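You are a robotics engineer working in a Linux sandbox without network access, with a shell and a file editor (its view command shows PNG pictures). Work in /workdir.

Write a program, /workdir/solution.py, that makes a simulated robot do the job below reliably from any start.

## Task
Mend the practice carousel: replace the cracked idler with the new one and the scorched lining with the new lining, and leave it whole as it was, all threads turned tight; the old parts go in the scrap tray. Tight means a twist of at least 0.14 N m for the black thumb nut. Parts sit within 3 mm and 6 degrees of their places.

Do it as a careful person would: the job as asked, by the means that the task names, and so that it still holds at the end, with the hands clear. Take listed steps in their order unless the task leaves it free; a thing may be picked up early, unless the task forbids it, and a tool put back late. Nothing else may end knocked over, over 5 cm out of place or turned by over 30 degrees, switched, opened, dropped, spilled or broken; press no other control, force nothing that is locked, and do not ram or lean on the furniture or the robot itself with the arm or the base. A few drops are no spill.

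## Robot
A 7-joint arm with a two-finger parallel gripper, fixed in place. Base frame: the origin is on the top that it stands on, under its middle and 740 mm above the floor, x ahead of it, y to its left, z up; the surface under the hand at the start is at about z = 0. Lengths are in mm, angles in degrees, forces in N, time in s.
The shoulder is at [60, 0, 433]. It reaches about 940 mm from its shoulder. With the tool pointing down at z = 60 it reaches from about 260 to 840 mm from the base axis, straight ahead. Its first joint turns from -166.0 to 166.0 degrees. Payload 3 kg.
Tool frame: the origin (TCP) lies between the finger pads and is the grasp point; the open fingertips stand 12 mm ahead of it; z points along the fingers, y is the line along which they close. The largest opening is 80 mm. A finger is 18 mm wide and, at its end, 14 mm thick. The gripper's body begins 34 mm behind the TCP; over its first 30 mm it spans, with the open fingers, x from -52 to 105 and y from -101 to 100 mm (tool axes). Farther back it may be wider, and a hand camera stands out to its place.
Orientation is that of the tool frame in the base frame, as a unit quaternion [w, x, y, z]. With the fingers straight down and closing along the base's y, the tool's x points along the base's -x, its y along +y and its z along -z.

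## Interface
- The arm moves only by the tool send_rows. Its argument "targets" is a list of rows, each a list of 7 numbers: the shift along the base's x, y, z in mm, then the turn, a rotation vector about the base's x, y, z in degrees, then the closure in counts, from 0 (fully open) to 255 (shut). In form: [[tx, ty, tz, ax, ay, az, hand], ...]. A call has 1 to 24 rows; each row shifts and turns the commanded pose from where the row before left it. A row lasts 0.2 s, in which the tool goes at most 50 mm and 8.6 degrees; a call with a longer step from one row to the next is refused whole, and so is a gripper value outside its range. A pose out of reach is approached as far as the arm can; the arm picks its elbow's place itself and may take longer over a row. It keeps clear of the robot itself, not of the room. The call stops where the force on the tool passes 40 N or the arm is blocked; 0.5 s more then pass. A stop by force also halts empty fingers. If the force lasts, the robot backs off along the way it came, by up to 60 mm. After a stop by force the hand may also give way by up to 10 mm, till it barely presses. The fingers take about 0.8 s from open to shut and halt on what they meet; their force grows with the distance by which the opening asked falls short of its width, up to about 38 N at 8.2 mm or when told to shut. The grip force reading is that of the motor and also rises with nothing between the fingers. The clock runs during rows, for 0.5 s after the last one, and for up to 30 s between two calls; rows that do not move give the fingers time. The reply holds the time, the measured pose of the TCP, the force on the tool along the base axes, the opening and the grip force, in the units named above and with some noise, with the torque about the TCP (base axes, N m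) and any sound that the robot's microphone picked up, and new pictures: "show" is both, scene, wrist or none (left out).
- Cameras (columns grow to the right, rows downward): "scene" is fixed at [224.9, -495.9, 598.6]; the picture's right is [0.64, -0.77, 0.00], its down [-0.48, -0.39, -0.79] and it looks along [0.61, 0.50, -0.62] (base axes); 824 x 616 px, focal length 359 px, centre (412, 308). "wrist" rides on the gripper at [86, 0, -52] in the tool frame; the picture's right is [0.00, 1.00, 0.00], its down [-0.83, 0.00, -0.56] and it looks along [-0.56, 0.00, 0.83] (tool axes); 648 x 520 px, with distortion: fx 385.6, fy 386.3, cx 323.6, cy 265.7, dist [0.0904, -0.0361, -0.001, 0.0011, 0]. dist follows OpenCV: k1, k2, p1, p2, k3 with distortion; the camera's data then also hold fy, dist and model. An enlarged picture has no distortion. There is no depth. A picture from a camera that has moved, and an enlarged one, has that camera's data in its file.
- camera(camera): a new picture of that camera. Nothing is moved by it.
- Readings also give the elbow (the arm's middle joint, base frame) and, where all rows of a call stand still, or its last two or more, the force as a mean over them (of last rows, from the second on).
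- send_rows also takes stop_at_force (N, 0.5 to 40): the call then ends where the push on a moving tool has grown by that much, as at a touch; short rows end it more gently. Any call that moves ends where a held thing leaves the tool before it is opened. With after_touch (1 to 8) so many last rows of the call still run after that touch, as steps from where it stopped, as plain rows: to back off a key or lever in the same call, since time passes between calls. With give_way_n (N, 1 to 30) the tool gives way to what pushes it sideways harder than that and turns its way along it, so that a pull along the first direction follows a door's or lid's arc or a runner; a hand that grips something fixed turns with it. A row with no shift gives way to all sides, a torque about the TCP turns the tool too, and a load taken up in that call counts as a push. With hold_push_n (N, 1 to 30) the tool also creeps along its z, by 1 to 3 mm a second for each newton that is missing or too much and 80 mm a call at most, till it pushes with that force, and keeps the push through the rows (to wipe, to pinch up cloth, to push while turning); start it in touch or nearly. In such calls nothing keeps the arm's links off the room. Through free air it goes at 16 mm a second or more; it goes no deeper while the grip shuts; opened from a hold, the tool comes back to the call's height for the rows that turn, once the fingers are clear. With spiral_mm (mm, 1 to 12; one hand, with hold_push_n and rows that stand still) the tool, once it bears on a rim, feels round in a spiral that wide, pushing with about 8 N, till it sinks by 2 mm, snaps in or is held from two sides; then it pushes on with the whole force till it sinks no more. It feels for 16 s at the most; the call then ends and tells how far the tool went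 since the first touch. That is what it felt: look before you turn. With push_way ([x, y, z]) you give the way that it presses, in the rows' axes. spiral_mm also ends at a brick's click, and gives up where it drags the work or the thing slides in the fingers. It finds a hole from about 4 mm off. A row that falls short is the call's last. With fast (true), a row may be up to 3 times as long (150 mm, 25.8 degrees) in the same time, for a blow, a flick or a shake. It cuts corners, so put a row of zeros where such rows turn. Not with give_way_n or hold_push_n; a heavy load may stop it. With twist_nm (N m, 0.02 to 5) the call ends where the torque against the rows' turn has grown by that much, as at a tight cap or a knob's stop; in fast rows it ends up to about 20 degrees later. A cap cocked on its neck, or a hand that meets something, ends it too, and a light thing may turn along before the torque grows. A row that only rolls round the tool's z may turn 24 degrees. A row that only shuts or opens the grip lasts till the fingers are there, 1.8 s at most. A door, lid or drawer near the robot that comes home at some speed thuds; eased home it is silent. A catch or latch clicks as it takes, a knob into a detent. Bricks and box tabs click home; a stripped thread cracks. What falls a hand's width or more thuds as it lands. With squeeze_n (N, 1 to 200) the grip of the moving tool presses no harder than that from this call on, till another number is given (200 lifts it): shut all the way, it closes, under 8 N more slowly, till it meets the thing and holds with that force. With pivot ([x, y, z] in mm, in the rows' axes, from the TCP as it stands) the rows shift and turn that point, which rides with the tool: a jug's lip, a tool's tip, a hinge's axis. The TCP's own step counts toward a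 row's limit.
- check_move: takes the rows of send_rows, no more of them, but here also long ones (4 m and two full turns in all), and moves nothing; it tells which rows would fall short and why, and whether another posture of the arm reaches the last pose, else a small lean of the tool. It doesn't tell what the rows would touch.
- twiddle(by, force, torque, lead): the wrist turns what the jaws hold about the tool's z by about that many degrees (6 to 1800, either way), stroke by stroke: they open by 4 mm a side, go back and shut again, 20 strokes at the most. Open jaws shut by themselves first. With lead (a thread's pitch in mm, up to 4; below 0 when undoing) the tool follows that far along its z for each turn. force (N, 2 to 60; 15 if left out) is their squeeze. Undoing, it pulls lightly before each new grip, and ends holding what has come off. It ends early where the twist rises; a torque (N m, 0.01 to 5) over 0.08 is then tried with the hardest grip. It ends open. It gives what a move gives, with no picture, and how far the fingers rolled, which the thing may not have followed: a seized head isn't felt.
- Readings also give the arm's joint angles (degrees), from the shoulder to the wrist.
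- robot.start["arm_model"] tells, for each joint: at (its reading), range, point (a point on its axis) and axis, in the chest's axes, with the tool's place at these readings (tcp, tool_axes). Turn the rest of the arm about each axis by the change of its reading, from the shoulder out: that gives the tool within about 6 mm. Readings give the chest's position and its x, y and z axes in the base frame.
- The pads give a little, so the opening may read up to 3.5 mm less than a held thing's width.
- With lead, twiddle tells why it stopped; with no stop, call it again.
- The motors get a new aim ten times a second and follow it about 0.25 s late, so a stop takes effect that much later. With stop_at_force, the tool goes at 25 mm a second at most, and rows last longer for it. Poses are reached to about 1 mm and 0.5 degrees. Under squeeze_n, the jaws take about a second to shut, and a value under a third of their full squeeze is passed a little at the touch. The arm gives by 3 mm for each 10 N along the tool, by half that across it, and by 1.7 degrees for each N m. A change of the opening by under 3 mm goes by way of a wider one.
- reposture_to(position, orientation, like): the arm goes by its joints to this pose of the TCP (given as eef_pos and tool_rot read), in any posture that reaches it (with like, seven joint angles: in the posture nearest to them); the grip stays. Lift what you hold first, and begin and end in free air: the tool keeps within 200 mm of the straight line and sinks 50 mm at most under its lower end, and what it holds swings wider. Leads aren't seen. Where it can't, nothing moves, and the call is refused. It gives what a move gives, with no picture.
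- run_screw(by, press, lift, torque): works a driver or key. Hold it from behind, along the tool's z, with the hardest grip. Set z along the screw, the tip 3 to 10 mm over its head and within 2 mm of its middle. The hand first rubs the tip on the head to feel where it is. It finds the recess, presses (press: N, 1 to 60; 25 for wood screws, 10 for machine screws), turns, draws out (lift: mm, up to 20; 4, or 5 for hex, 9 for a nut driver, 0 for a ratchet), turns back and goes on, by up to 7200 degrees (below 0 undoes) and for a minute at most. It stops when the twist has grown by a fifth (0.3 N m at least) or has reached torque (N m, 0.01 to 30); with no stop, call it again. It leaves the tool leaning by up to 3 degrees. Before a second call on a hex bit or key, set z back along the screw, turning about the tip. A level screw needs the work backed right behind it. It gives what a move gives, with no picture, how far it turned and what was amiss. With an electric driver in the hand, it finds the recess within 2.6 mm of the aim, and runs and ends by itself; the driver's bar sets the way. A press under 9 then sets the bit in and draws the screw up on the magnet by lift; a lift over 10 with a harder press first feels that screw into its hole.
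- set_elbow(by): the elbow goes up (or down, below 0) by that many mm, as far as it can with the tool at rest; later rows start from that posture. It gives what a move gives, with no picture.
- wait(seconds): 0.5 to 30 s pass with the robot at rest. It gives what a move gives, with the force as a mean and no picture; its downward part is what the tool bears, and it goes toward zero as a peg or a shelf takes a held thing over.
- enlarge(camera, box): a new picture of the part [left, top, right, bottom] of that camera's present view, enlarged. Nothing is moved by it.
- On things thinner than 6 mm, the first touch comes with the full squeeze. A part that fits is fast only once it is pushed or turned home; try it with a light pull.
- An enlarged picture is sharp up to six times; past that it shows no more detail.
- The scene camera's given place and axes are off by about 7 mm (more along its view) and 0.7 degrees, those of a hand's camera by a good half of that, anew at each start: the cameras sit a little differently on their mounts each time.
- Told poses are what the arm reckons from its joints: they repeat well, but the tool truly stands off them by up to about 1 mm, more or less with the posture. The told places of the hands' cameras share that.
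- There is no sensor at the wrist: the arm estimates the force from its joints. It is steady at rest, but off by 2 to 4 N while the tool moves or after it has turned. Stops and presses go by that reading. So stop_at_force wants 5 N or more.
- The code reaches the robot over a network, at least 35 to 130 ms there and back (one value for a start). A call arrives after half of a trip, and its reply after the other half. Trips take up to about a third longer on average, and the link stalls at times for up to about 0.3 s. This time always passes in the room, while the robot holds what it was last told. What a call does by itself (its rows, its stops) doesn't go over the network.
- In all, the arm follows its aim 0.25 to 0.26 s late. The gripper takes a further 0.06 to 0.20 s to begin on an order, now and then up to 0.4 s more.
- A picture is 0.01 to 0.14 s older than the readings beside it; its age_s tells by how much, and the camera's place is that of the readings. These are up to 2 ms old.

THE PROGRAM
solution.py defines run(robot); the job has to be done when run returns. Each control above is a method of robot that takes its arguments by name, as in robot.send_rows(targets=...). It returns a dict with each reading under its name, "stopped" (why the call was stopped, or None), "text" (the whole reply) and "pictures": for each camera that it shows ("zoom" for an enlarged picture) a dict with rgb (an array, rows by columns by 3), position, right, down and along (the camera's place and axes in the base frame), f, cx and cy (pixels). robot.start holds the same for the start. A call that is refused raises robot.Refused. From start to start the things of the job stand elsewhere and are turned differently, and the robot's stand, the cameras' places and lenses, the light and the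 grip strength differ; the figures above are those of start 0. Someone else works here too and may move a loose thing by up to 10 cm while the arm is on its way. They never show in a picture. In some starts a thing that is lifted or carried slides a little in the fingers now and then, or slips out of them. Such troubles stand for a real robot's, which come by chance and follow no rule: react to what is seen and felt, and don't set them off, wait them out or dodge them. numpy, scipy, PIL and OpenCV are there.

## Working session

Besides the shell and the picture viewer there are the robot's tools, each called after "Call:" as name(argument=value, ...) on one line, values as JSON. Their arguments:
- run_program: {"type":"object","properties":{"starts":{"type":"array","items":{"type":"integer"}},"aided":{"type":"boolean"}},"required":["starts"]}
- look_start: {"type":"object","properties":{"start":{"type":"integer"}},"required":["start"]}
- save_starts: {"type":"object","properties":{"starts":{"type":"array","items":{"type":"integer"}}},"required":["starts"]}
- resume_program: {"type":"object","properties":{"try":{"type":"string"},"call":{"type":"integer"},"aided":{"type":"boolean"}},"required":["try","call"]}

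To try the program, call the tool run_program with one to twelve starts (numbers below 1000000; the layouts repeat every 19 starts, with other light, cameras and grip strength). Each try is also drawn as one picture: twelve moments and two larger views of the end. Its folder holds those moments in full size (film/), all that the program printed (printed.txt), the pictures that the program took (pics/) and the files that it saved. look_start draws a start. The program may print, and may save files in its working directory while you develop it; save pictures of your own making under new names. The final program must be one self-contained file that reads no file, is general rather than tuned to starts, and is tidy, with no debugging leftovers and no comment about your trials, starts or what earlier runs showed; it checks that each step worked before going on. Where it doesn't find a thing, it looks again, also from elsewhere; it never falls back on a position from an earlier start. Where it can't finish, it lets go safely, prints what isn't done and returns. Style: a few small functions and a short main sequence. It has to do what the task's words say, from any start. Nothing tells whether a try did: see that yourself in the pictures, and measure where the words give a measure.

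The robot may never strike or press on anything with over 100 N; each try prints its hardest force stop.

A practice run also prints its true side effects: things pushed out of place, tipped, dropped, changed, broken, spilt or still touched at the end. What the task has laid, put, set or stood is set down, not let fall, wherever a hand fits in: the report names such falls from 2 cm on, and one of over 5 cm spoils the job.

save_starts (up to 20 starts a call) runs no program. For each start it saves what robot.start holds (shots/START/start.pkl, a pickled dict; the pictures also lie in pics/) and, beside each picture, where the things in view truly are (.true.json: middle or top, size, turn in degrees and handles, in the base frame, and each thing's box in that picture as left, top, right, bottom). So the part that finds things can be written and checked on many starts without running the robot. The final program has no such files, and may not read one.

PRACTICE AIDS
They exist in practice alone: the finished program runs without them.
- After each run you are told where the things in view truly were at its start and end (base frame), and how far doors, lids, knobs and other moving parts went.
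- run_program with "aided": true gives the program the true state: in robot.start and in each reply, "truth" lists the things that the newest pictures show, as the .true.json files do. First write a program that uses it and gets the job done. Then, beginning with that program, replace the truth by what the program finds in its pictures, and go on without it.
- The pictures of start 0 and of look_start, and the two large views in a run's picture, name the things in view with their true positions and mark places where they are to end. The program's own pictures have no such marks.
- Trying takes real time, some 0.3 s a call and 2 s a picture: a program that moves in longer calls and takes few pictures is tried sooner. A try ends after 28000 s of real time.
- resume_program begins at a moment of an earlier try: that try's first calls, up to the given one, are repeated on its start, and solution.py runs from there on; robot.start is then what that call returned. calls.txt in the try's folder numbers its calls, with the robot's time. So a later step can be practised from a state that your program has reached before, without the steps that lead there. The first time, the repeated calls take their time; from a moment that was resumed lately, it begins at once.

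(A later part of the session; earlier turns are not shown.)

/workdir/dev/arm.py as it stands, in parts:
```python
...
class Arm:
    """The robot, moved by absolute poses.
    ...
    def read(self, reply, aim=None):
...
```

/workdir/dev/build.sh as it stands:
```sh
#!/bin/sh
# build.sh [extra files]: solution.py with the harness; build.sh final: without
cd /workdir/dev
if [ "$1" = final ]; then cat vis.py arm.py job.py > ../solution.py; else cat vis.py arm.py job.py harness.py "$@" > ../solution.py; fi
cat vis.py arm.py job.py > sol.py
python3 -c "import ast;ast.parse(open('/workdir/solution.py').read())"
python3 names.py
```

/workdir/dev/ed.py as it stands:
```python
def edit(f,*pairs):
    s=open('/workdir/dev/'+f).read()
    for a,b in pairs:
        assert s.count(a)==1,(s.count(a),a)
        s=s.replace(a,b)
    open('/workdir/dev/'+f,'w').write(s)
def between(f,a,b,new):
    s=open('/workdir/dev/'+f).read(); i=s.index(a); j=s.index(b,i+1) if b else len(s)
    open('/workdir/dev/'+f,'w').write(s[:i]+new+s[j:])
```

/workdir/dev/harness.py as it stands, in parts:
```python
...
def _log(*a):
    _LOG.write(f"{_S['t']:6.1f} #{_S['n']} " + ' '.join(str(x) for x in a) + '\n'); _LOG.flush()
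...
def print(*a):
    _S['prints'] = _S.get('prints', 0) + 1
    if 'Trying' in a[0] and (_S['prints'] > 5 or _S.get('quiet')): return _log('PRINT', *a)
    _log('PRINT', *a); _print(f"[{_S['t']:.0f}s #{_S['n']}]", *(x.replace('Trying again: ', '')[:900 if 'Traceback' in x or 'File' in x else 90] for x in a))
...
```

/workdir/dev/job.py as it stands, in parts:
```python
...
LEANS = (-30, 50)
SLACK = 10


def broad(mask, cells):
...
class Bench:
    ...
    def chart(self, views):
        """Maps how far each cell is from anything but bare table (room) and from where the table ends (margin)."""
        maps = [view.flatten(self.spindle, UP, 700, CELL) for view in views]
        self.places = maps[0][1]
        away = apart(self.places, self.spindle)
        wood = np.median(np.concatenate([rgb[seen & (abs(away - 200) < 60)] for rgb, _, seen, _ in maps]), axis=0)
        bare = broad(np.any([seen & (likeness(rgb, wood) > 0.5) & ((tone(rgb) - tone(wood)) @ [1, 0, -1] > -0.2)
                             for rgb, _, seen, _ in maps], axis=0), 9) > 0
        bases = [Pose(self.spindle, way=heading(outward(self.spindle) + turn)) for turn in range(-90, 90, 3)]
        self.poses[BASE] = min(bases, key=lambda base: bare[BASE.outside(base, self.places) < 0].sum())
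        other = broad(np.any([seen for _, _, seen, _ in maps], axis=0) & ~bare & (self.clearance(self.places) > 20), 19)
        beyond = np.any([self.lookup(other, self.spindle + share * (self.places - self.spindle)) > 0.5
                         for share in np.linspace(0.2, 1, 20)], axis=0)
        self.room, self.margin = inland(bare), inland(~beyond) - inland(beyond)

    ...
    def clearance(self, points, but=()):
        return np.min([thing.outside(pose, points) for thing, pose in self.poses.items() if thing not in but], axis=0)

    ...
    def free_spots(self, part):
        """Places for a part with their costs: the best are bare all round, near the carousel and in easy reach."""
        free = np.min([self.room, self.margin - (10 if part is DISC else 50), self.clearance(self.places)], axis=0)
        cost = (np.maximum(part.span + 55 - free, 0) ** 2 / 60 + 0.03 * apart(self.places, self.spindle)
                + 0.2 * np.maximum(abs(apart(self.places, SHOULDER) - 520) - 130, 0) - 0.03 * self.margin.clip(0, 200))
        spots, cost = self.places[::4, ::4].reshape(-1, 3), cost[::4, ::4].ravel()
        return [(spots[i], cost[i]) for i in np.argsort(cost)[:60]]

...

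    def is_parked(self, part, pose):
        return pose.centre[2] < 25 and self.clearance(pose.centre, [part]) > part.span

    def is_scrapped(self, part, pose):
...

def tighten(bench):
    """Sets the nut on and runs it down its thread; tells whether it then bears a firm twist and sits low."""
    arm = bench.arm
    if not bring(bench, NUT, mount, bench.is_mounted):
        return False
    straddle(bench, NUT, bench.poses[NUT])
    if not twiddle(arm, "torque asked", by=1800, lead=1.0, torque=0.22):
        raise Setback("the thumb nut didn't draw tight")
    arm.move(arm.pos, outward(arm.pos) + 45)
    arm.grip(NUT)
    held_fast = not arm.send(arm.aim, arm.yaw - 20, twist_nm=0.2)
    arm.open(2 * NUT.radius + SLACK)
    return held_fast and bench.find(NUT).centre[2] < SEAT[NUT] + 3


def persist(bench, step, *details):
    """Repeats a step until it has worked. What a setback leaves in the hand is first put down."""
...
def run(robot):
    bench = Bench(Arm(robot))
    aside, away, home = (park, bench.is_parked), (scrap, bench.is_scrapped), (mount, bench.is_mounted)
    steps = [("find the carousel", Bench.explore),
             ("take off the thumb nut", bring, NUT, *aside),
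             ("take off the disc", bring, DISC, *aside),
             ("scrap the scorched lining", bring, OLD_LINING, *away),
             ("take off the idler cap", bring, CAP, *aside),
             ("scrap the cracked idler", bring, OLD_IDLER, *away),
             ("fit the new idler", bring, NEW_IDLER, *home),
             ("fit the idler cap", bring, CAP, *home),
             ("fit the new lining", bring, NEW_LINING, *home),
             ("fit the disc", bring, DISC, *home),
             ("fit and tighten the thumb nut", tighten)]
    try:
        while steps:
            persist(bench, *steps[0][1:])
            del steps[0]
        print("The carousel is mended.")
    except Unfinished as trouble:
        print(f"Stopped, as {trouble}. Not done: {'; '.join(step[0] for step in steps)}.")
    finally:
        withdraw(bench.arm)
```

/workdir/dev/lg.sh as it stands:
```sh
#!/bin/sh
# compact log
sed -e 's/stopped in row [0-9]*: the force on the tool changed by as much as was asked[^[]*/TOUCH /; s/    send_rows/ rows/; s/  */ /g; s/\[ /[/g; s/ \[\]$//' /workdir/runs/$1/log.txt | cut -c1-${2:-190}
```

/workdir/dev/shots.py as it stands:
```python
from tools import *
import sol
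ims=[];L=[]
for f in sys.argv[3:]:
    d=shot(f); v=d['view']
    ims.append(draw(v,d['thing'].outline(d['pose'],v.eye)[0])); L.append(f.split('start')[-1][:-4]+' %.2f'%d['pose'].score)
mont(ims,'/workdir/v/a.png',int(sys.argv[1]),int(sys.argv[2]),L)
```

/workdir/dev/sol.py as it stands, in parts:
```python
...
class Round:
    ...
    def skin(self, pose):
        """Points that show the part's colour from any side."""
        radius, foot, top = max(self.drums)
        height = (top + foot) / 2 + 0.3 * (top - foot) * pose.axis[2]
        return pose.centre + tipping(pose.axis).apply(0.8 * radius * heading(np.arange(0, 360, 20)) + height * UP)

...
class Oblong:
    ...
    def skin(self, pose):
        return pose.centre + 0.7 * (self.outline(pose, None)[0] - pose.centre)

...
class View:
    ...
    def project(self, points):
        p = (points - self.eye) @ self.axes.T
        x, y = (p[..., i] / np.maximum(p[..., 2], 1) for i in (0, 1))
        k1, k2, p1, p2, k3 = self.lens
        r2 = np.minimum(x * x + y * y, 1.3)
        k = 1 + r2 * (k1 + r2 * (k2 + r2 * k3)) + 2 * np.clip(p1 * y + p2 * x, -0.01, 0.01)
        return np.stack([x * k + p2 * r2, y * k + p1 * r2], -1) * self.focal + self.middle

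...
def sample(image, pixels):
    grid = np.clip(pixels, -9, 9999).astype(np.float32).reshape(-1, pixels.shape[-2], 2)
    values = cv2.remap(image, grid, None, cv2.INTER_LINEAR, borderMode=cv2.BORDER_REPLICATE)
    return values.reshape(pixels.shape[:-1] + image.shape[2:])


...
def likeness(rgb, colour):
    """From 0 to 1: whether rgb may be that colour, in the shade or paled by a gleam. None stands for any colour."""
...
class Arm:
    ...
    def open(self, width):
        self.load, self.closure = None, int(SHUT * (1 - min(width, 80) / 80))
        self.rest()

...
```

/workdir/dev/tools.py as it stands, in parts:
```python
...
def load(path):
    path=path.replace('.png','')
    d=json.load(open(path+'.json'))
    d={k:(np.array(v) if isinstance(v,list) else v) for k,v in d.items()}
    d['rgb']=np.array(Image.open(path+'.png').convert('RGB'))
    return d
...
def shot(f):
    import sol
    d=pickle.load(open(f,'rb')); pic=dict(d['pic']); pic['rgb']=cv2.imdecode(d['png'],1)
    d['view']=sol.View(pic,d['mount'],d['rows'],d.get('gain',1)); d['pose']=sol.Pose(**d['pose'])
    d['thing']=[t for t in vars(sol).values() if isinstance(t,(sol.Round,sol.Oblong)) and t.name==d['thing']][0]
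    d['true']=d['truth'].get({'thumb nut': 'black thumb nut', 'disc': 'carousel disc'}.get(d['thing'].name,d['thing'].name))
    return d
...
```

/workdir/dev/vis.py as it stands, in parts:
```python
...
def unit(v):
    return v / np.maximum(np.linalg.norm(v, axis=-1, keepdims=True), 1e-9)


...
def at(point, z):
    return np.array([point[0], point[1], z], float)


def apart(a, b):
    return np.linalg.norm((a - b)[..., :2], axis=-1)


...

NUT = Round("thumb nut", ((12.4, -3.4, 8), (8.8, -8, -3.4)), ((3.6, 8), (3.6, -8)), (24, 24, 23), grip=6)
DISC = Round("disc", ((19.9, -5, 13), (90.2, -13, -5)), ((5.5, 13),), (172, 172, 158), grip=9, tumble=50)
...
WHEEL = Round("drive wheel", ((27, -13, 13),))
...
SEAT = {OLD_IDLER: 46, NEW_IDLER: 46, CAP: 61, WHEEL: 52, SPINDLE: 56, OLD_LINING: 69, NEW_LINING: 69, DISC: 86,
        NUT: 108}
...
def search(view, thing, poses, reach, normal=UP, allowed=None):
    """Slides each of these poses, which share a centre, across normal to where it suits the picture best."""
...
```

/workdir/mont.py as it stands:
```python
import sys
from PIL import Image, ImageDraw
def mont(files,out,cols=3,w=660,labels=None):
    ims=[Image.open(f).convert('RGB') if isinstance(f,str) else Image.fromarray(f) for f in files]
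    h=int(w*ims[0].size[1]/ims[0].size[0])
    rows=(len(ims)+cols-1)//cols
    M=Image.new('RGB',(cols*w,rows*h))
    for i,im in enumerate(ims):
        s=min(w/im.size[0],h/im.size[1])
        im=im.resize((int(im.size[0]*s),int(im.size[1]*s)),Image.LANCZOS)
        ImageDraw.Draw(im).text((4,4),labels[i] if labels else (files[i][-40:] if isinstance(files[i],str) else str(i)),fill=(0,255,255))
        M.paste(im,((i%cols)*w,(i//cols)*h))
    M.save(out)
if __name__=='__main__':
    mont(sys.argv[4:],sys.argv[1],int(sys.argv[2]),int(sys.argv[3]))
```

```bash
cd /workdir/dev; cat > t32.py <<'E'
from tools import *
import sol as M
O=pickle.load(open('/tmp/o31.pkl','rb'))
rows=[]
for o in O:
    if o[2]<4 and o[3]<0.66 or (o[2]>20 and o[3]>0.44):
        d=shot(o[0]); v,t,p=d['view'],d['thing'],d['pose']
        rgb=M.sample(v.rgb,v.project(t.skin(p))); c=M.likeness(rgb,t.colour).mean()
        rows.append((o[1],o[2]<4,o[0][8:30],round(float(o[3]),2),'edges',round(float(o[3]/min(1,.45+c)),2),'col',round(float(c),2),np.median(rgb,0).round(),int(o[6]),o[7]))
for r in sorted(rows,key=lambda r:r[:2]): print(*r)
E
python3 t32.py
```

```text
cracked idler False 028_start35/d023_275_i 0.46 edges 0.46 col 0.92 [128. 113.  89.] 18 90
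cracked idler False 028_start35/d031_372_i 0.47 edges 0.47 col 0.95 [55. 49. 38.] 18 90
cracked idler False 028_start35/d035_404_i 0.46 edges 0.46 col 0.99 [109. 107.  91.] 18 90
cracked idler False 028_start35/d036_414_i 0.45 edges 0.45 col 0.96 [130. 125. 107.] 18 90
cracked idler False 028_start35/d037_420_i 0.45 edges 0.45 col 0.91 [146. 141. 122.] 18 90
cracked idler False 028_start47/d022_290_i 0.47 edges 0.47 col 0.86 [132. 117.  91.] 7 0
cracked idler False 028_start57/d021_266_i 0.48 edges 0.48 col 1.0 [78. 72. 65.] 22 90
cracked idler False 028_start57/d024_308_i 0.48 edges 0.48 col 1.0 [76. 73. 65.] 22 90
cracked idler False 028_start57/d026_333_i 0.58 edges 0.58 col 0.68 [84. 66. 45.] 22 90
cracked idler False 028_start57/d027_344_i 0.51 edges 0.52 col 0.53 [93. 72. 48.] 22 90
cracked idler False 028_start57/d032_397_i 0.46 edges 0.46 col 1.0 [71. 67. 59.] 22 90
cracked idler False 028_start57/d035_440_i 0.55 edges 0.55 col 0.72 [176. 177. 168.] 22 90
cracked idler False 028_start57/d036_451_i 0.55 edges 0.55 col 0.72 [171. 175. 164.] 22 90
cracked idler False 028_start57/d037_462_i 0.55 edges 0.55 col 0.78 [164. 168. 159.] 22 90
cracked idler False 028_start57/d038_474_i 0.54 edges 0.54 col 0.74 [172. 175. 165.] 22 90
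cracked idler False 028_start57/d039_485_i 0.54 edges 0.54 col 0.69 [177. 181. 170.] 22 90
cracked idler False 028_start57/d040_497_i 0.55 edges 0.55 col 0.72 [174. 177. 167.] 22 90
cracked idler False 028_start57/d041_508_i 0.54 edges 0.54 col 0.71 [174. 178. 167.] 22 90
cracked idler False 028_start57/d042_519_i 0.54 edges 0.54 col 0.79 [163. 165. 155.] 22 90
cracked idler False 028_start57/d043_531_i 0.54 edges 0.54 col 0.69 [179. 182. 171.] 22 90
cracked idler False 028_start57/d045_550_i 0.54 edges 0.54 col 0.78 [165. 168. 158.] 22 90
cracked idler False 028_start57/d046_562_i 0.55 edges 0.55 col 0.7 [177. 180. 169.] 22 90
cracked idler False 028_start57/d047_573_i 0.53 edges 0.53 col 0.75 [170. 173. 163.] 22 90
disc True 029_start49/d055_608_i 0.53 edges 0.53 col 1.0 [197. 196. 181.] 22 6
idler cap False 024_start12/d039_424_i 0.82 edges 0.82 col 1.0 [ 37.  63. 110.] 9 90
idler cap True 022_start27/d034_375_i 0.59 edges 0.59 col 1.0 [ 38.  64. 109.] 9 86
idler cap True 022_start27/d035_392_i 0.57 edges 0.57 col 1.0 [ 36.  61. 104.] 9 86
idler cap True 022_start27/d038_429_i 0.6 edges 0.6 col 1.0 [35. 59. 98.] 9 86
idler cap True 022_start27/d040_454_i 0.65 edges 0.65 col 1.0 [26. 53. 94.] 9 86
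idler cap True 022_start27/d041_467_i 0.59 edges 0.59 col 1.0 [ 37.  61. 103.] 9 86
idler cap True 022_start27/d043_491_i 0.61 edges 0.61 col 1.0 [ 35.  60. 101.] 9 86
idler cap True 022_start27/d044_502_i 0.6 edges 0.6 col 1.0 [ 37.  61. 103.] 9 86
idler cap True 024_start12/d031_338_i 0.66 edges 0.66 col 1.0 [28. 52. 93.] 9 86
idler cap True 024_start44/d023_258_i 0.54 edges 0.54 col 0.83 [38. 60. 95.] 9 88
idler cap True 029_start42/d034_405_i 0.49 edges 0.55 col 0.44 [73. 52. 53.] 7 0
idler cap True 029_start42/d035_421_i 0.52 edges 0.57 col 0.47 [36. 53. 59.] 7 0
idler cap True 029_start42/d036_437_i 0.59 edges 0.59 col 0.54 [35. 51. 53.] 7 0
idler cap True 029_start42/d037_455_i 0.61 edges 0.61 col 0.55 [38. 52. 57.] 7 0
idler cap True 029_start42/d038_475_i 0.65 edges 0.65 col 0.6 [37. 53. 65.] 7 0
new idler False 029_start36/d030_345_i 0.52 edges 0.52 col 0.78 [91. 43. 38.] 7 0
new lining True 028_start41/d040_459_i 0.47 edges 0.47 col 1.0 [129.  96.  53.] 40 0
new lining True 029_start42/d053_685_i 0.43 edges 0.43 col 1.0 [118.  88.  50.] 40 0
scorched lining True 022_start13/d013_196_i 0.54 edges 0.54 col 1.0 [54. 45. 38.] 8 0
scorched lining True 022_start3/d010_159_in 0.46 edges 0.46 col 1.0 [52. 43. 36.] 8 0
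scorched lining True 022_start9/d010_144_in 0.22 edges 0.22 col 0.92 [75. 71. 62.] 8 0
thumb nut False 024_start28/d004_78_in 0.48 edges 0.48 col 0.62 [53. 59. 57.] -724 90
thumb nut False 024_start28/d005_95_in 0.46 edges 0.46 col 0.74 [55. 61. 59.] -724 90
thumb nut False 024_start28/d007_120_i 0.46 edges 0.46 col 0.6 [51. 58. 58.] -724 90
thumb nut False 029_start43/d062_679_i 0.44 edges 0.44 col 0.62 [44. 47. 47.] 12 53
thumb nut False 029_start43/d069_755_i 0.45 edges 0.45 col 1.0 [16. 17. 17.] 12 53
thumb nut False 029_start43/d086_929_i 0.46 edges 0.46 col 0.84 [38. 42. 42.] 12 53
thumb nut False 029_start43/d099_1061_ 0.54 edges 0.54 col 0.89 [38. 43. 43.] 12 53
thumb nut False 029_start43/d100_1073_ 0.46 edges 0.46 col 0.76 [40. 44. 44.] 12 53
thumb nut False 029_start43/d102_1097_ 0.47 edges 0.47 col 0.75 [44. 49. 49.] 12 53
thumb nut False 029_start43/d103_1109_ 0.47 edges 0.47 col 0.69 [39. 42. 42.] 12 53
thumb nut False 029_start43/d104_1121_ 0.46 edges 0.46 col 0.78 [38. 42. 42.] 12 53
thumb nut False 029_start43/d105_1133_ 0.48 edges 0.48 col 0.8 [30. 31. 31.] 12 53
thumb nut False 029_start43/d109_1174_ 0.47 edges 0.47 col 0.76 [45. 50. 50.] 12 53
thumb nut False 029_start43/d110_1190_ 0.45 edges 0.45 col 0.73 [43. 47. 47.] 12 53
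thumb nut False 029_start43/d117_1270_ 0.44 edges 0.44 col 0.7 [44. 50. 49.] 12 53
thumb nut False 029_start43/d121_1303_ 0.48 edges 0.48 col 0.67 [39. 43. 43.] 12 53
thumb nut False 029_start43/d124_1333_ 0.47 edges 0.47 col 0.8 [44. 49. 49.] 12 53
thumb nut False 029_start43/d125_1344_ 0.48 edges 0.48 col 0.69 [37. 40. 40.] 12 53
thumb nut False 029_start43/d126_1355_ 0.44 edges 0.44 col 0.84 [40. 44. 43.] 12 53
thumb nut True 022_start0/d001_53_ins 0.62 edges 0.62 col 0.92 [14. 13. 13.] 108 0
thumb nut True 022_start12/d001_52_in 0.62 edges 0.62 col 0.95 [15. 16. 15.] 108 0
thumb nut True 022_start13/d001_52_in 0.65 edges 0.65 col 0.92 [12. 13. 12.] 108 0
thumb nut True 022_start13/d043_510_i 0.6 edges 0.6 col 0.89 [5. 5. 4.] 114 0
thumb nut True 022_start13/d045_534_i 0.61 edges 0.61 col 0.93 [13. 14. 12.] 108 0
thumb nut True 022_start14/d001_49_in 0.63 edges 0.63 col 0.91 [13. 12. 11.] 108 0
thumb nut True 022_start14/d039_421_i 0.6 edges 0.6 col 0.85 [5. 5. 4.] 114 0
thumb nut True 022_start14/d041_444_i 0.63 edges 0.63 col 0.92 [11. 10.  9.] 108 0
thumb nut True 022_start16/d041_426_i 0.63 edges 0.63 col 0.95 [19. 19. 18.] 114 0
thumb nut True 022_start16/d043_448_i 0.62 edges 0.62 col 0.95 [18. 19. 18.] 108 0
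thumb nut True 022_start17/d001_51_in 0.62 edges 0.62 col 0.92 [15. 13. 12.] 108 0
thumb nut True 022_start17/d042_466_i 0.59 edges 0.59 col 0.93 [12. 11. 10.] 114 0
thumb nut True 022_start18/d001_49_in 0.63 edges 0.63 col 0.93 [23. 24. 24.] 108 0
thumb nut True 022_start18/d039_419_i 0.6 edges 0.6 col 0.91 [18. 19. 18.] 114 0
thumb nut True 022_start18/d041_443_i 0.66 edges 0.66 col 0.93 [20. 22. 23.] 108 0
thumb nut True 022_start27/d001_49_in 0.59 edges 0.59 col 0.94 [15. 17. 16.] 108 0
thumb nut True 022_start3/d001_52_ins 0.65 edges 0.65 col 0.96 [23. 22. 22.] 108 0
thumb nut True 022_start3/d041_480_in 0.65 edges 0.65 col 0.93 [18. 17. 17.] 114 0
thumb nut True 022_start3/d043_503_in 0.65 edges 0.65 col 0.95 [22. 22. 21.] 108 0
thumb nut True 022_start5/d001_50_ins 0.66 edges 0.66 col 0.91 [19. 17. 14.] 108 0
thumb nut True 022_start5/d041_443_in 0.58 edges 0.58 col 0.9 [10.  9.  8.] 114 0
thumb nut True 022_start5/d043_466_in 0.64 edges 0.64 col 0.91 [16. 16. 13.] 108 0
thumb nut True 022_start9/d001_51_ins 0.61 edges 0.61 col 0.89 [8. 8. 8.] 108 0
thumb nut True 023_start0/d001_51_ins 0.63 edges 0.63 col 0.91 [14. 16. 15.] 108 0
thumb nut True 023_start0/d039_403_in 0.56 edges 0.56 col 0.9 [12. 14. 14.] 114 0
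thumb nut True 023_start0/d041_431_in 0.6 edges 0.6 col 0.93 [15. 16. 16.] 108 0
thumb nut True 023_start1/d003_75_ins 0.65 edges 0.65 col 0.97 [41. 42. 43.] 8 0
thumb nut True 023_start1/d039_396_in 0.6 edges 0.6 col 0.89 [6. 6. 5.] 114 0
thumb nut True 023_start1/d041_425_in 0.62 edges 0.62 col 0.94 [10. 11.  9.] 108 0
thumb nut True 024_start12/d001_49_in 0.61 edges 0.61 col 0.94 [14. 14. 13.] 108 0
thumb nut True 024_start12/d005_101_i 0.57 edges 0.57 col 0.87 [33. 34. 32.] 8 180
thumb nut True 024_start21/d001_50_in 0.66 edges 0.66 col 0.95 [13. 13. 13.] 108 0
thumb nut True 024_start27/d001_51_in 0.64 edges 0.64 col 0.95 [19. 21. 20.] 108 0
thumb nut True 024_start27/d005_97_in 0.55 edges 0.55 col 0.92 [45. 47. 45.] 8 180
thumb nut True 024_start28/d001_48_in 0.63 edges 0.63 col 0.87 [11. 13. 13.] 108 0
thumb nut True 024_start32/d004_79_in 0.64 edges 0.64 col 0.99 [35. 35. 34.] 89 0
thumb nut True 024_start38/d006_97_in 0.65 edges 0.65 col 0.89 [54. 53. 52.] 8 0
thumb nut True 024_start38/d045_464_i 0.6 edges 0.6 col 0.91 [14. 12. 10.] 114 0
thumb nut True 024_start44/d004_76_in 0.53 edges 0.53 col 0.88 [7. 6. 5.] 89 0
thumb nut True 024_start44/d006_99_in 0.63 edges 0.63 col 0.98 [13. 13. 12.] 8 0
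thumb nut True 024_start44/d058_615_i 0.63 edges 0.63 col 0.99 [16. 15. 14.] 8 0
thumb nut True 024_start44/d061_653_i 0.64 edges 0.64 col 0.89 [8. 6. 5.] 114 0
thumb nut True 024_start44/d063_681_i 0.61 edges 0.61 col 0.88 [7. 6. 6.] 108 0
thumb nut True 024_start51/d001_51_in 0.64 edges 0.64 col 0.91 [ 9. 10. 10.] 108 0
thumb nut True 024_start54/d001_51_in 0.65 edges 0.65 col 0.95 [22. 22. 19.] 108 0
thumb nut True 024_start54/d048_475_i 0.63 edges 0.63 col 1.0 [30. 30. 28.] 8 0
thumb nut True 024_start54/d049_497_i 0.65 edges 0.65 col 1.0 [28. 28. 26.] 8 0
thumb nut True 024_start54/d051_531_i 0.63 edges 0.63 col 1.0 [26. 26. 24.] 8 0
thumb nut True 024_start54/d053_576_i 0.66 edges 0.66 col 1.0 [24. 24. 22.] 8 0
thumb nut True 024_start54/d055_601_i 0.63 edges 0.63 col 1.0 [25. 25. 23.] 8 0
thumb nut True 024_start54/d056_614_i 0.64 edges 0.64 col 1.0 [21. 21. 19.] 8 0
thumb nut True 024_start54/d058_651_i 0.62 edges 0.62 col 1.0 [27. 27. 25.] 8 0
thumb nut True 024_start54/d059_664_i 0.58 edges 0.58 col 1.0 [24. 24. 22.] 8 0
thumb nut True 024_start9/d001_52_ins 0.59 edges 0.59 col 0.91 [11. 11. 10.] 108 0
thumb nut True 024_start9/d004_77_ins 0.61 edges 0.61 col 0.99 [21. 22. 22.] 89 0
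thumb nut True 025_start21/d001_49_in 0.65 edges 0.65 col 0.95 [12. 12. 10.] 108 0
thumb nut True 025_start21/d041_459_i 0.6 edges 0.6 col 0.92 [7. 8. 6.] 114 0
thumb nut True 025_start21/d043_488_i 0.65 edges 0.65 col 0.96 [11. 12. 10.] 108 0
thumb nut True 026_start19/d001_51_in 0.66 edges 0.66 col 0.94 [15. 15. 14.] 108 0
thumb nut True 026_start20/d001_49_in 0.64 edges 0.64 col 0.93 [14. 13. 10.] 108 0
thumb nut True 026_start20/d039_417_i 0.62 edges 0.62 col 0.91 [9. 7. 6.] 114 0
thumb nut True 026_start20/d041_446_i 0.59 edges 0.59 col 0.92 [11. 10.  9.] 108 0
thumb nut True 026_start22/d001_50_in 0.63 edges 0.63 col 0.95 [19. 20. 20.] 108 0
thumb nut True 026_start22/d043_450_i 0.59 edges 0.59 col 0.91 [11. 11. 11.] 114 0
thumb nut True 026_start22/d045_471_i 0.58 edges 0.58 col 0.93 [14. 15. 15.] 108 0
thumb nut True 026_start23/d001_48_in 0.56 edges 0.56 col 0.95 [20. 20. 19.] 108 0
thumb nut True 026_start23/d041_447_i 0.62 edges 0.62 col 0.92 [19. 20. 19.] 114 0
thumb nut True 026_start23/d043_469_i 0.62 edges 0.62 col 0.95 [22. 23. 21.] 108 0
thumb nut True 026_start24/d001_50_in 0.64 edges 0.64 col 0.91 [14. 15. 13.] 108 0
thumb nut True 026_start24/d039_438_i 0.64 edges 0.64 col 0.91 [13. 14. 12.] 114 0
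thumb nut True 026_start25/d001_52_in 0.66 edges 0.66 col 0.96 [17. 17. 17.] 108 0
thumb nut True 026_start25/d043_480_i 0.62 edges 0.62 col 0.95 [14. 14. 14.] 114 0
thumb nut True 026_start25/d045_504_i 0.64 edges 0.64 col 0.95 [18. 18. 18.] 108 0
thumb nut True 026_start26/d001_48_in 0.64 edges 0.64 col 0.96 [24. 25. 25.] 108 0
thumb nut True 026_start26/d045_483_i 0.64 edges 0.64 col 0.96 [19. 20. 20.] 108 0
thumb nut True 026_start29/d039_395_i 0.66 edges 0.66 col 0.94 [15. 15. 15.] 114 0
thumb nut True 026_start30/d001_48_in 0.59 edges 0.59 col 0.97 [21. 22. 20.] 108 0
thumb nut True 026_start30/d041_430_i 0.64 edges 0.64 col 0.97 [18. 18. 17.] 114 0
thumb nut True 026_start30/d043_452_i 0.6 edges 0.6 col 0.98 [22. 23. 22.] 108 0
thumb nut True 026_start31/d039_426_i 0.65 edges 0.65 col 0.9 [7. 8. 6.] 114 0
thumb nut True 026_start33/d001_49_in 0.63 edges 0.63 col 0.9 [7. 8. 6.] 108 0
thumb nut True 026_start33/d039_408_i 0.64 edges 0.64 col 0.86 [7. 5. 5.] 114 0
thumb nut True 026_start33/d041_438_i 0.63 edges 0.63 col 0.9 [8. 8. 7.] 108 0
thumb nut True 026_start34/d001_51_in 0.58 edges 0.58 col 0.97 [24. 24. 22.] 108 0
thumb nut True 026_start34/d039_423_i 0.6 edges 0.6 col 0.96 [17. 16. 15.] 114 0
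thumb nut True 026_start34/d041_445_i 0.62 edges 0.62 col 0.96 [21. 21. 20.] 108 0
thumb nut True 028_start23/d001_76_in 0.58 edges 0.58 col 0.94 [16. 16. 15.] 108 0
thumb nut True 028_start23/d004_104_i 0.58 edges 0.58 col 0.99 [20. 21. 20.] 89 0
thumb nut True 028_start23/d052_561_i 0.65 edges 0.65 col 1.0 [25. 27. 26.] 87 2
thumb nut True 028_start23/d055_593_i 0.63 edges 0.63 col 0.91 [11. 10.  9.] 114 0
thumb nut True 028_start23/d057_617_i 0.62 edges 0.62 col 0.93 [13. 13. 12.] 108 0
thumb nut True 028_start35/d001_80_in 0.66 edges 0.66 col 0.94 [17. 18. 17.] 108 0
thumb nut True 028_start35/d004_106_i 0.54 edges 0.54 col 0.8 [4. 4. 3.] 107 0
thumb nut True 028_start36/d001_152_i 0.63 edges 0.63 col 0.91 [6. 7. 6.] 108 0
thumb nut True 028_start36/d003_181_i 0.66 edges 0.66 col 0.99 [13. 13. 13.] 8 0
thumb nut True 028_start36/d041_517_i 0.66 edges 0.66 col 0.99 [15. 15. 15.] 8 0
thumb nut True 028_start36/d044_553_i 0.66 edges 0.66 col 0.9 [6. 6. 5.] 114 0
thumb nut True 028_start36/d046_579_i 0.63 edges 0.63 col 0.94 [8. 8. 6.] 108 0
thumb nut True 028_start37/d001_77_in 0.6 edges 0.6 col 0.95 [18. 19. 19.] 108 0
thumb nut True 028_start37/d057_661_i 0.63 edges 0.63 col 0.89 [6. 7. 6.] 107 0
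thumb nut True 028_start37/d060_691_i 0.66 edges 0.66 col 0.93 [13. 14. 14.] 114 0
thumb nut True 028_start37/d062_717_i 0.64 edges 0.64 col 0.93 [13. 15. 15.] 108 0
thumb nut True 028_start39/d001_79_in 0.6 edges 0.6 col 0.94 [10. 10.  9.] 108 0
thumb nut True 028_start39/d079_912_i 0.53 edges 0.53 col 1.0 [30. 31. 31.] 44 0
thumb nut True 028_start39/d083_961_i 0.61 edges 0.61 col 0.9 [8. 8. 7.] 114 0
thumb nut True 028_start39/d085_983_i 0.6 edges 0.6 col 0.91 [10. 10.  9.] 108 0
thumb nut True 028_start40/d001_83_in 0.63 edges 0.63 col 0.91 [8. 9. 9.] 108 0
thumb nut True 028_start40/d067_750_i 0.6 edges 0.6 col 0.88 [5. 5. 4.] 114 0
thumb nut True 028_start40/d069_779_i 0.66 edges 0.66 col 0.93 [12. 12. 12.] 108 0
thumb nut True 028_start41/d004_103_i 0.63 edges 0.63 col 0.99 [21. 23. 22.] 89 0
thumb nut True 028_start41/d054_588_i 0.64 edges 0.64 col 0.93 [17. 18. 17.] 114 0
thumb nut True 028_start46/d001_80_in 0.66 edges 0.66 col 0.94 [14. 16. 15.] 108 0
thumb nut True 028_start46/d056_605_i 0.61 edges 0.61 col 0.99 [29. 31. 31.] 8 0
thumb nut True 028_start46/d059_635_i 0.64 edges 0.64 col 0.93 [14. 16. 15.] 114 0
thumb nut True 028_start46/d061_659_i 0.62 edges 0.62 col 0.95 [17. 18. 17.] 108 0
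thumb nut True 028_start57/d001_82_in 0.61 edges 0.61 col 0.92 [13. 13. 12.] 108 0
thumb nut True 029_start36/d001_80_in 0.63 edges 0.63 col 0.92 [7. 7. 6.] 108 0
thumb nut True 029_start36/d067_745_i 0.64 edges 0.64 col 1.0 [24. 24. 24.] 8 0
thumb nut True 029_start36/d069_761_i 0.65 edges 0.65 col 1.0 [15. 15. 15.] 8 0
thumb nut True 029_start36/d072_803_i 0.61 edges 0.61 col 0.93 [7. 7. 6.] 114 0
thumb nut True 029_start36/d074_829_i 0.65 edges 0.65 col 0.95 [9. 9. 8.] 108 0
thumb nut True 029_start42/d001_79_in 0.65 edges 0.65 col 0.95 [23. 24. 23.] 108 0
thumb nut True 029_start42/d068_824_i 0.63 edges 0.63 col 0.99 [31. 33. 33.] 8 0
thumb nut True 029_start43/d001_80_in 0.59 edges 0.59 col 0.88 [11. 13. 13.] 108 0
thumb nut True 029_start43/d059_652_i 0.37 edges 0.65 col 0.12 [14. 10.  5.] 12 53
thumb nut True 029_start43/d060_658_i 0.36 edges 0.63 col 0.13 [16. 11.  6.] 12 53
thumb nut True 029_start43/d071_781_i 0.37 edges 0.66 col 0.11 [15. 10.  5.] 12 53
thumb nut True 029_start43/d072_788_i 0.36 edges 0.62 col 0.13 [16. 11.  6.] 12 53
thumb nut True 029_start43/d089_956_i 0.35 edges 0.61 col 0.12 [17. 12.  7.] 12 53
thumb nut True 029_start48/d001_82_in 0.64 edges 0.64 col 0.92 [19. 19. 18.] 108 0
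thumb nut True 029_start48/d004_111_i 0.62 edges 0.62 col 0.98 [20. 21. 20.] 115 28
thumb nut True 029_start48/d071_768_i 0.63 edges 0.63 col 0.91 [17. 18. 18.] 108 0
thumb nut True 029_start49/d001_79_in 0.66 edges 0.66 col 0.94 [19. 20. 18.] 108 0
thumb nut True 029_start49/d063_687_i 0.63 edges 0.63 col 0.94 [18. 19. 17.] 114 0
thumb nut True 029_start49/d065_709_i 0.63 edges 0.63 col 0.94 [18. 18. 18.] 108 0
thumb nut True 029_start50/d046_493_i 0.62 edges 0.62 col 1.0 [30. 31. 30.] 8 0
thumb nut True 029_start50/d051_557_i 0.61 edges 0.61 col 0.89 [6. 7. 6.] 114 0
thumb nut True 029_start52/d074_799_i 0.61 edges 0.61 col 0.91 [6. 7. 5.] 114 0
thumb nut True 029_start55/d001_79_in 0.62 edges 0.62 col 0.92 [12. 13. 11.] 108 0
thumb nut True 029_start55/d048_530_i 0.55 edges 0.55 col 0.87 [4. 5. 3.] 114 0
thumb nut True 029_start55/d050_552_i 0.64 edges 0.64 col 0.91 [11. 11. 10.] 108 0
thumb nut True 029_start56/d047_540_i 0.63 edges 0.63 col 1.0 [24. 24. 23.] 8 0
thumb nut True 029_start56/d053_617_i 0.65 edges 0.65 col 0.94 [18. 16. 16.] 114 0
thumb nut True 029_start56/d055_639_i 0.65 edges 0.65 col 0.96 [22. 21. 21.] 108 0
thumb nut True 029_start58/d001_77_in 0.64 edges 0.64 col 0.94 [9. 8. 7.] 108 0
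thumb nut True 029_start58/d004_101_i 0.64 edges 0.64 col 0.96 [10. 10.  9.] 89 0
thumb nut True 029_start58/d065_719_i 0.64 edges 0.64 col 1.0 [21. 21. 21.] 8 0
thumb nut True 029_start58/d068_756_i 0.63 edges 0.63 col 0.92 [8. 7. 6.] 114 0
thumb nut True 029_start58/d070_784_i 0.62 edges 0.62 col 0.92 [8. 7. 6.] 108 0
```

```bash
cd /workdir/dev; ./lg.sh 029_start42 200 | sed -n '25,36p'; echo; ./lg.sh 029_start49 200 | grep -n -A12 "INJECT scorched"; python3 shots.py 3 500 $(ls ../runs/029_start42/*scorched* | tail -3) $(ls ../runs/029_start49/*scorched* | tail -3)
```

```text
 435.5 #151 straddle scorched lining [448.7 330.3 69.3] tilt 0.0 sc 0.69 | err [-1.3 0.3 0.3] ttilt 0 tcp [448.8 330.6 78.8]
 437.7 #153 grip scorched lining [448.8 330.5 78.8] 52.8 38.9 [36.0 36.0 3.0 130.0 -7.0 13.0 46.0]
 441.5 #155 INJECT scorched lining
 445.5 #156 rows [688.9 388.2 199.1] w 0.0 F [0.2, 0.1, 0.0] ['heard: thud']
 445.5 #156 PRINT Trying again: the scorched lining slipped out of the fingers.
 448.1 #161 inspect scorched lining [688.9 388.2 4.0] -> [670.7 384.0 8.1] tilt 0.7 sc 0.89 | err [-1.3 -0.0 0.1] ttilt 0 2.3s
 448.1 #161 roomiest scorched lining [670.7 384.0 8.1] 52 30 15.9 0.2s
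 469.7 #178 rows [672.9 384.9 44.4] w 64.7 F [-2.1, -2.0, 6.7] TOUCH
 470.5 #179 PRINT Trying again: something keeps the fingers from the scorched lining.
 476.0 #185 inspect scorched lining [670.7 384.0 7.8] -> [673.5 389.3 8.1] tilt 0.5 sc 0.87 | err [-1.5 0.3 0.1] ttilt 0 2.3s
 480.9 #189 inspect scrap tray [717.9 406.8 15.0] -> [720.7 413.8 15.0] tilt 0.0 sc 0.96 | err [-2.3 -1.2 0.0] ttilt 0 0.5s
 485.2 #193 inspect idler cap [493.5 328.8 61.0] -> [493.8 330.8 59.9] tilt 3.8 sc 0.94 | err [-1.2 0.8 -1.1] ttilt 0 2.6s

26: 438.5 #149 INJECT scorched lining
27- 443.1 #150 rows [616.0 344.2 189.1] w 0.0 F [-1.6, -4.1, -3.2] ['heard: thud']
28- 443.1 #150 PRINT Trying again: the scorched lining slipped out of the fingers.
29- 445.2 #154 inspect scorched lining [616.0 344.2 4.0] -> [608.2 339.1 20.8] tilt 29.4 sc 0.91 | err [0.2 1.1 -0.2] ttilt 29 2.1s
30- 445.2 #154 roomiest scorched lining [608.2 339.1 20.8] -3 30 15.7 0.1s
31- 466.6 #167 rows [608.3 339.7 45.0] w 63.8 F [-0.3, -0.7, 3.1] TOUCH
32- 467.4 #168 PRINT Trying again: something keeps the fingers from the scorched lining.
33- 474.4 #173 inspect scorched lining [607.9 339.2 20.4] -> [609.1 339.4 20.7] tilt 29.3 sc 0.92 | err [0.1 1.4 -0.3] ttilt 29 2.1s
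34- 478.6 #176 inspect scrap tray [670.7 359.4 15.0] -> [671.5 361.1 15.0] tilt 0.0 sc 0.97 | err [0.5 1.1 -0.0] ttilt 0 0.5s
35- 482.3 #180 inspect idler cap [445.3 279.4 61.0] -> [445.5 281.8 59.5] tilt 3.7 sc 0.94 | err [0.5 1.8 -1.5] ttilt 0 2.5s
36- 482.3 #180 roomiest idler cap [445.5 281.8 59.5] -14 0 1.3 0.1s
37- 501.8 #193 straddle idler cap [445.9 281.4 60.6] tilt 0.0 sc 0.93 | err [0.9 1.4 -0.4] ttilt 0 tcp [446.5 280.9 67.9]
38- 503.7 #195 grip idler cap [446.5 280.0 67.9] 16.6 44.1 [32.0 36.0 2.0 136.0 -8.0 9.0 56.0]
```

View /workdir/v/a.png

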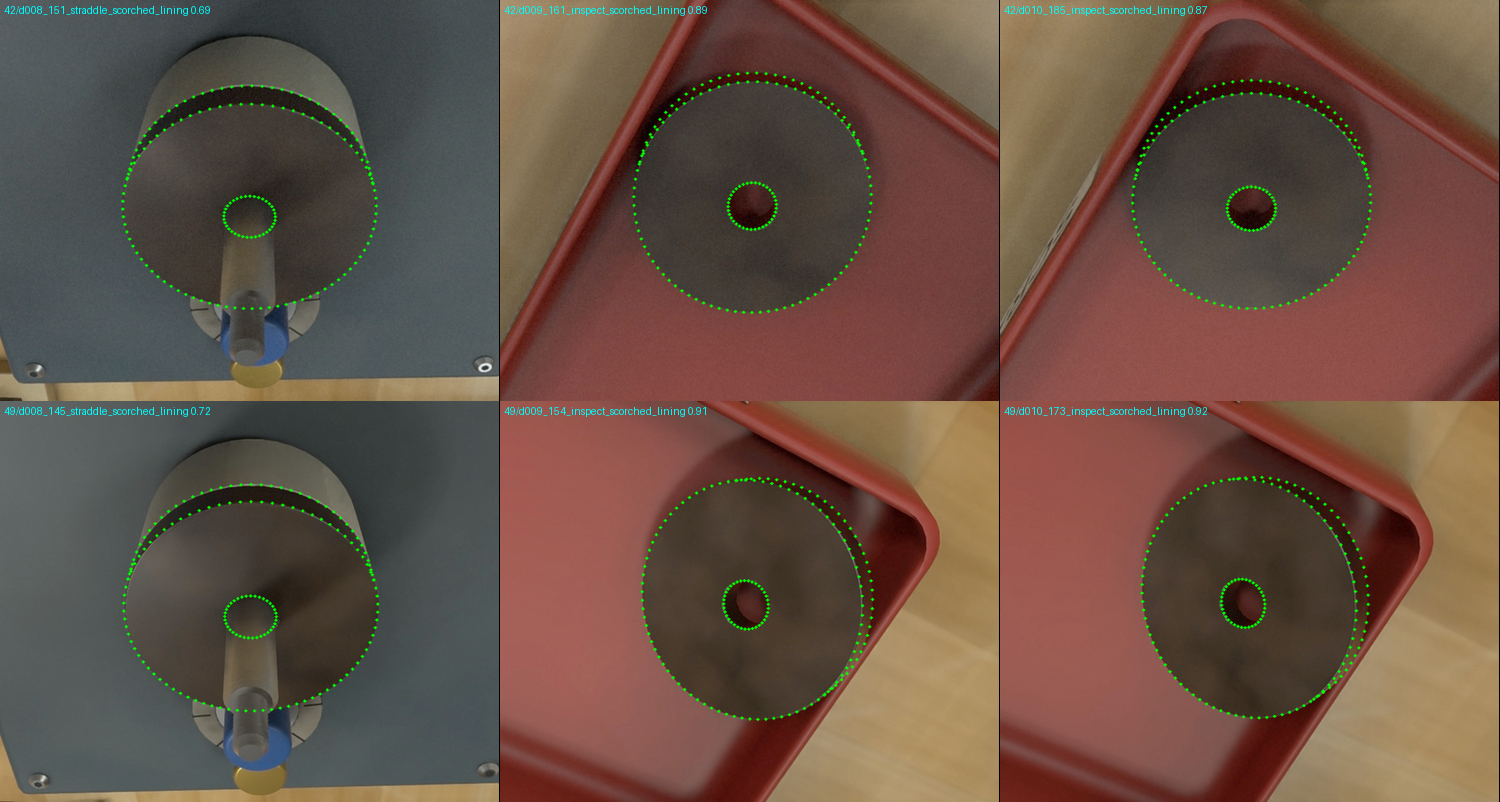

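```bash
cd /workdir/dev; mkdir -p old/v29 && cp vis.py arm.py job.py old/v29/; python3 - <<'E'
import re,glob,numpy as np
for r in sorted(glob.glob('../runs/02[56]*/log.txt')+glob.glob('../runs/022*/log.txt')):
    t=open(r).read(); g=re.search(r'explored .*?\] \[.*?\] \[\s*([-\d.]+)\s+([-\d.]+)',t)
    if not g: continue
    s=np.array(g.groups(),float)
    print(r[8:19],[(n[:5],int(np.linalg.norm(np.array([x,y],float)-s))) for n,x,y in re.findall(r'PARK ([a-z ]+) \[\s*([-\d.]+)\s+([-\d.]+)',t)])
E
```

```text
022_start0/ [('thumb', 215), ('disc', 241), ('idler', 222), ('crack', 285), ('crack', 286), ('crack', 286), ('crack', 285), ('crack', 284), ('crack', 286), ('crack', 287), ('crack', 285), ('crack', 285), ('crack', 286), ('crack', 285), ('crack', 284), ('crack', 285)]
022_start1/ [('thumb', 218), ('disc', 365), ('idler', 221)]
022_start12 [('thumb', 232), ('disc', 314)]
022_start13 [('thumb', 224), ('disc', 390), ('idler', 220)]
022_start14 [('thumb', 222), ('disc', 308), ('idler', 247)]
022_start16 [('thumb', 220), ('disc', 231), ('idler', 256), ('new i', 361)]
022_start17 [('thumb', 214), ('disc', 232), ('idler', 233), ('thumb', 211)]
022_start18 [('thumb', 220), ('disc', 232), ('idler', 250)]
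022_start27 [('thumb', 219), ('disc', 231), ('idler', 249), ('new i', 401), ('idler', 301), ('idler', 301), ('idler', 301)]
022_start3/ [('thumb', 239), ('disc', 442), ('idler', 301), ('new i', 382)]
022_start5/ [('thumb', 219), ('disc', 234), ('idler', 221)]
022_start9/ [('thumb', 214), ('disc', 231), ('idler', 220), ('crack', 253), ('crack', 254), ('crack', 254), ('crack', 252), ('crack', 253), ('crack', 254), ('crack', 253), ('crack', 254), ('crack', 254), ('crack', 253), ('crack', 254), ('crack', 254), ('crack', 255)]
025_start21 [('thumb', 160), ('disc', 264), ('idler', 243), ('new i', 324)]
026_start19 [('thumb', 176), ('disc', 245), ('idler', 214)]
026_start20 [('thumb', 192), ('disc', 271), ('idler', 201)]
026_start22 [('thumb', 185), ('disc', 456), ('idler', 256), ('new i', 324)]
026_start23 [('thumb', 158), ('disc', 288), ('idler', 221), ('new i', 282)]
026_start24 [('thumb', 166), ('disc', 245), ('idler', 207)]
026_start25 [('thumb', 190), ('disc', 256), ('idler', 169), ('new i', 271)]
026_start26 [('thumb', 158), ('disc', 313), ('idler', 207)]
026_start29 [('thumb', 181), ('disc', 241), ('idler', 237)]
026_start30 [('thumb', 210), ('disc', 344), ('idler', 141)]
026_start31 [('thumb', 211), ('disc', 342), ('idler', 149)]
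026_start33 [('thumb', 163), ('disc', 313), ('idler', 204)]
026_start34 [('thumb', 157), ('disc', 248), ('idler', 204)]
```

```bash
cd /workdir/dev; python3 - <<'E'
from ed import *
edit('vis.py',('((3.6, 8), (3.6, -8)), (24, 24, 23), grip=6)','((3.6, 8), (3.6, -8)), (25, 24, 21), grip=6)'))
edit('job.py',
('SLACK = 10\n','SLACK = 10\nOVERHANG = DISC.span + 50\n'),
("""        cost = (np.maximum(part.span + 55 - free, 0) ** 2 / 60 + 0.03 * apart(self.places, self.spindle)
""","""        away = apart(self.places, self.spindle)
        cost = (np.maximum(part.span + 55 - free, 0) ** 2 / 60 + 0.03 * away + 100 * (away < OVERHANG + 15)
"""),
("""    def is_parked(self, part, pose):
        return pose.centre[2] < 25 and self.clearance(pose.centre, [part]) > part.span
""","""    def is_overhung(self, pose):
        \"\"\"Whether a part lies so low and close by the carousel that the mounted disc keeps the hand from it.\"\"\"
        return pose.centre[2] < SEAT[WHEEL] and apart(pose.centre, self.spindle) < OVERHANG

    def is_parked(self, part, pose):
        return pose.centre[2] < 25 and self.clearance(pose.centre, [part]) > part.span and not self.is_overhung(pose)

    def is_off(self, part, pose):
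        return self.is_parked(part, pose) or self.is_overhung(pose)
"""),
('''def tighten(bench):
    """Sets the nut on and runs it down its thread; tells whether it then bears a firm twist and sits low."""
    arm = bench.arm
''','''def uncover(bench, part):
    """Gets a part out from under the disc, which has to come off for that."""
    persist(bench, bring, DISC, park, bench.is_parked)
    persist(bench, bring, part, park, bench.is_parked)
    persist(bench, bring, DISC, mount, bench.is_mounted)


def tighten(bench):
    """Sets the nut on and runs it down its thread; tells whether it then bears a firm twist and sits low."""
    arm = bench.arm
    if NUT in bench.poses and bench.is_overhung(bench.poses[NUT]):
        uncover(bench, NUT)
'''),
('''             ("take off the thumb nut", bring, NUT, *aside),
             ("take off the disc", bring, DISC, *aside),
''','''             ("take off the thumb nut", bring, NUT, park, bench.is_off),
             ("take off the disc", bring, DISC, *aside),
             ("see that the thumb nut is out of the way", bring, NUT, *aside),
'''))
E
cat > inject2.py <<'E'

# practice only: lets the nut fall close by the disc's rim
_rng = np.random.default_rng(); _move = Arm.move; _S['quiet'] = True; _left = {True: _rng.random() < 0.6, False: True}
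def _dropping(self, pos, yaw=None, axis=None, step=30, **k):
    sp = _S['bench'].spindle
    if self.load is NUT and apart(pos, self.aim) > 80 and min(apart(pos, sp), apart(self.aim, sp)) < 10 and _left[bool(apart(self.aim, sp) < 10)]:
        _left[bool(apart(self.aim, sp) < 10)] = False
        far = max((pos, self.aim), key=lambda p: apart(p, sp))
        _move(self, at(sp + unit(at(far - sp, 0)) * _rng.uniform(103, 120), 148))
        _log('INJECT', self.load.name)
        self.read(self.robot.send_rows(targets=[[0] * 6 + [100]] * 3 + [[0] * 6 + [255]] * 2))
    _move(self, pos, yaw, axis, step, **k)
Arm.move = _dropping
E
./build.sh inject2.py; awk 'length>120' vis.py arm.py job.py
```

```text
unused: [] long: [] lines 1048
```

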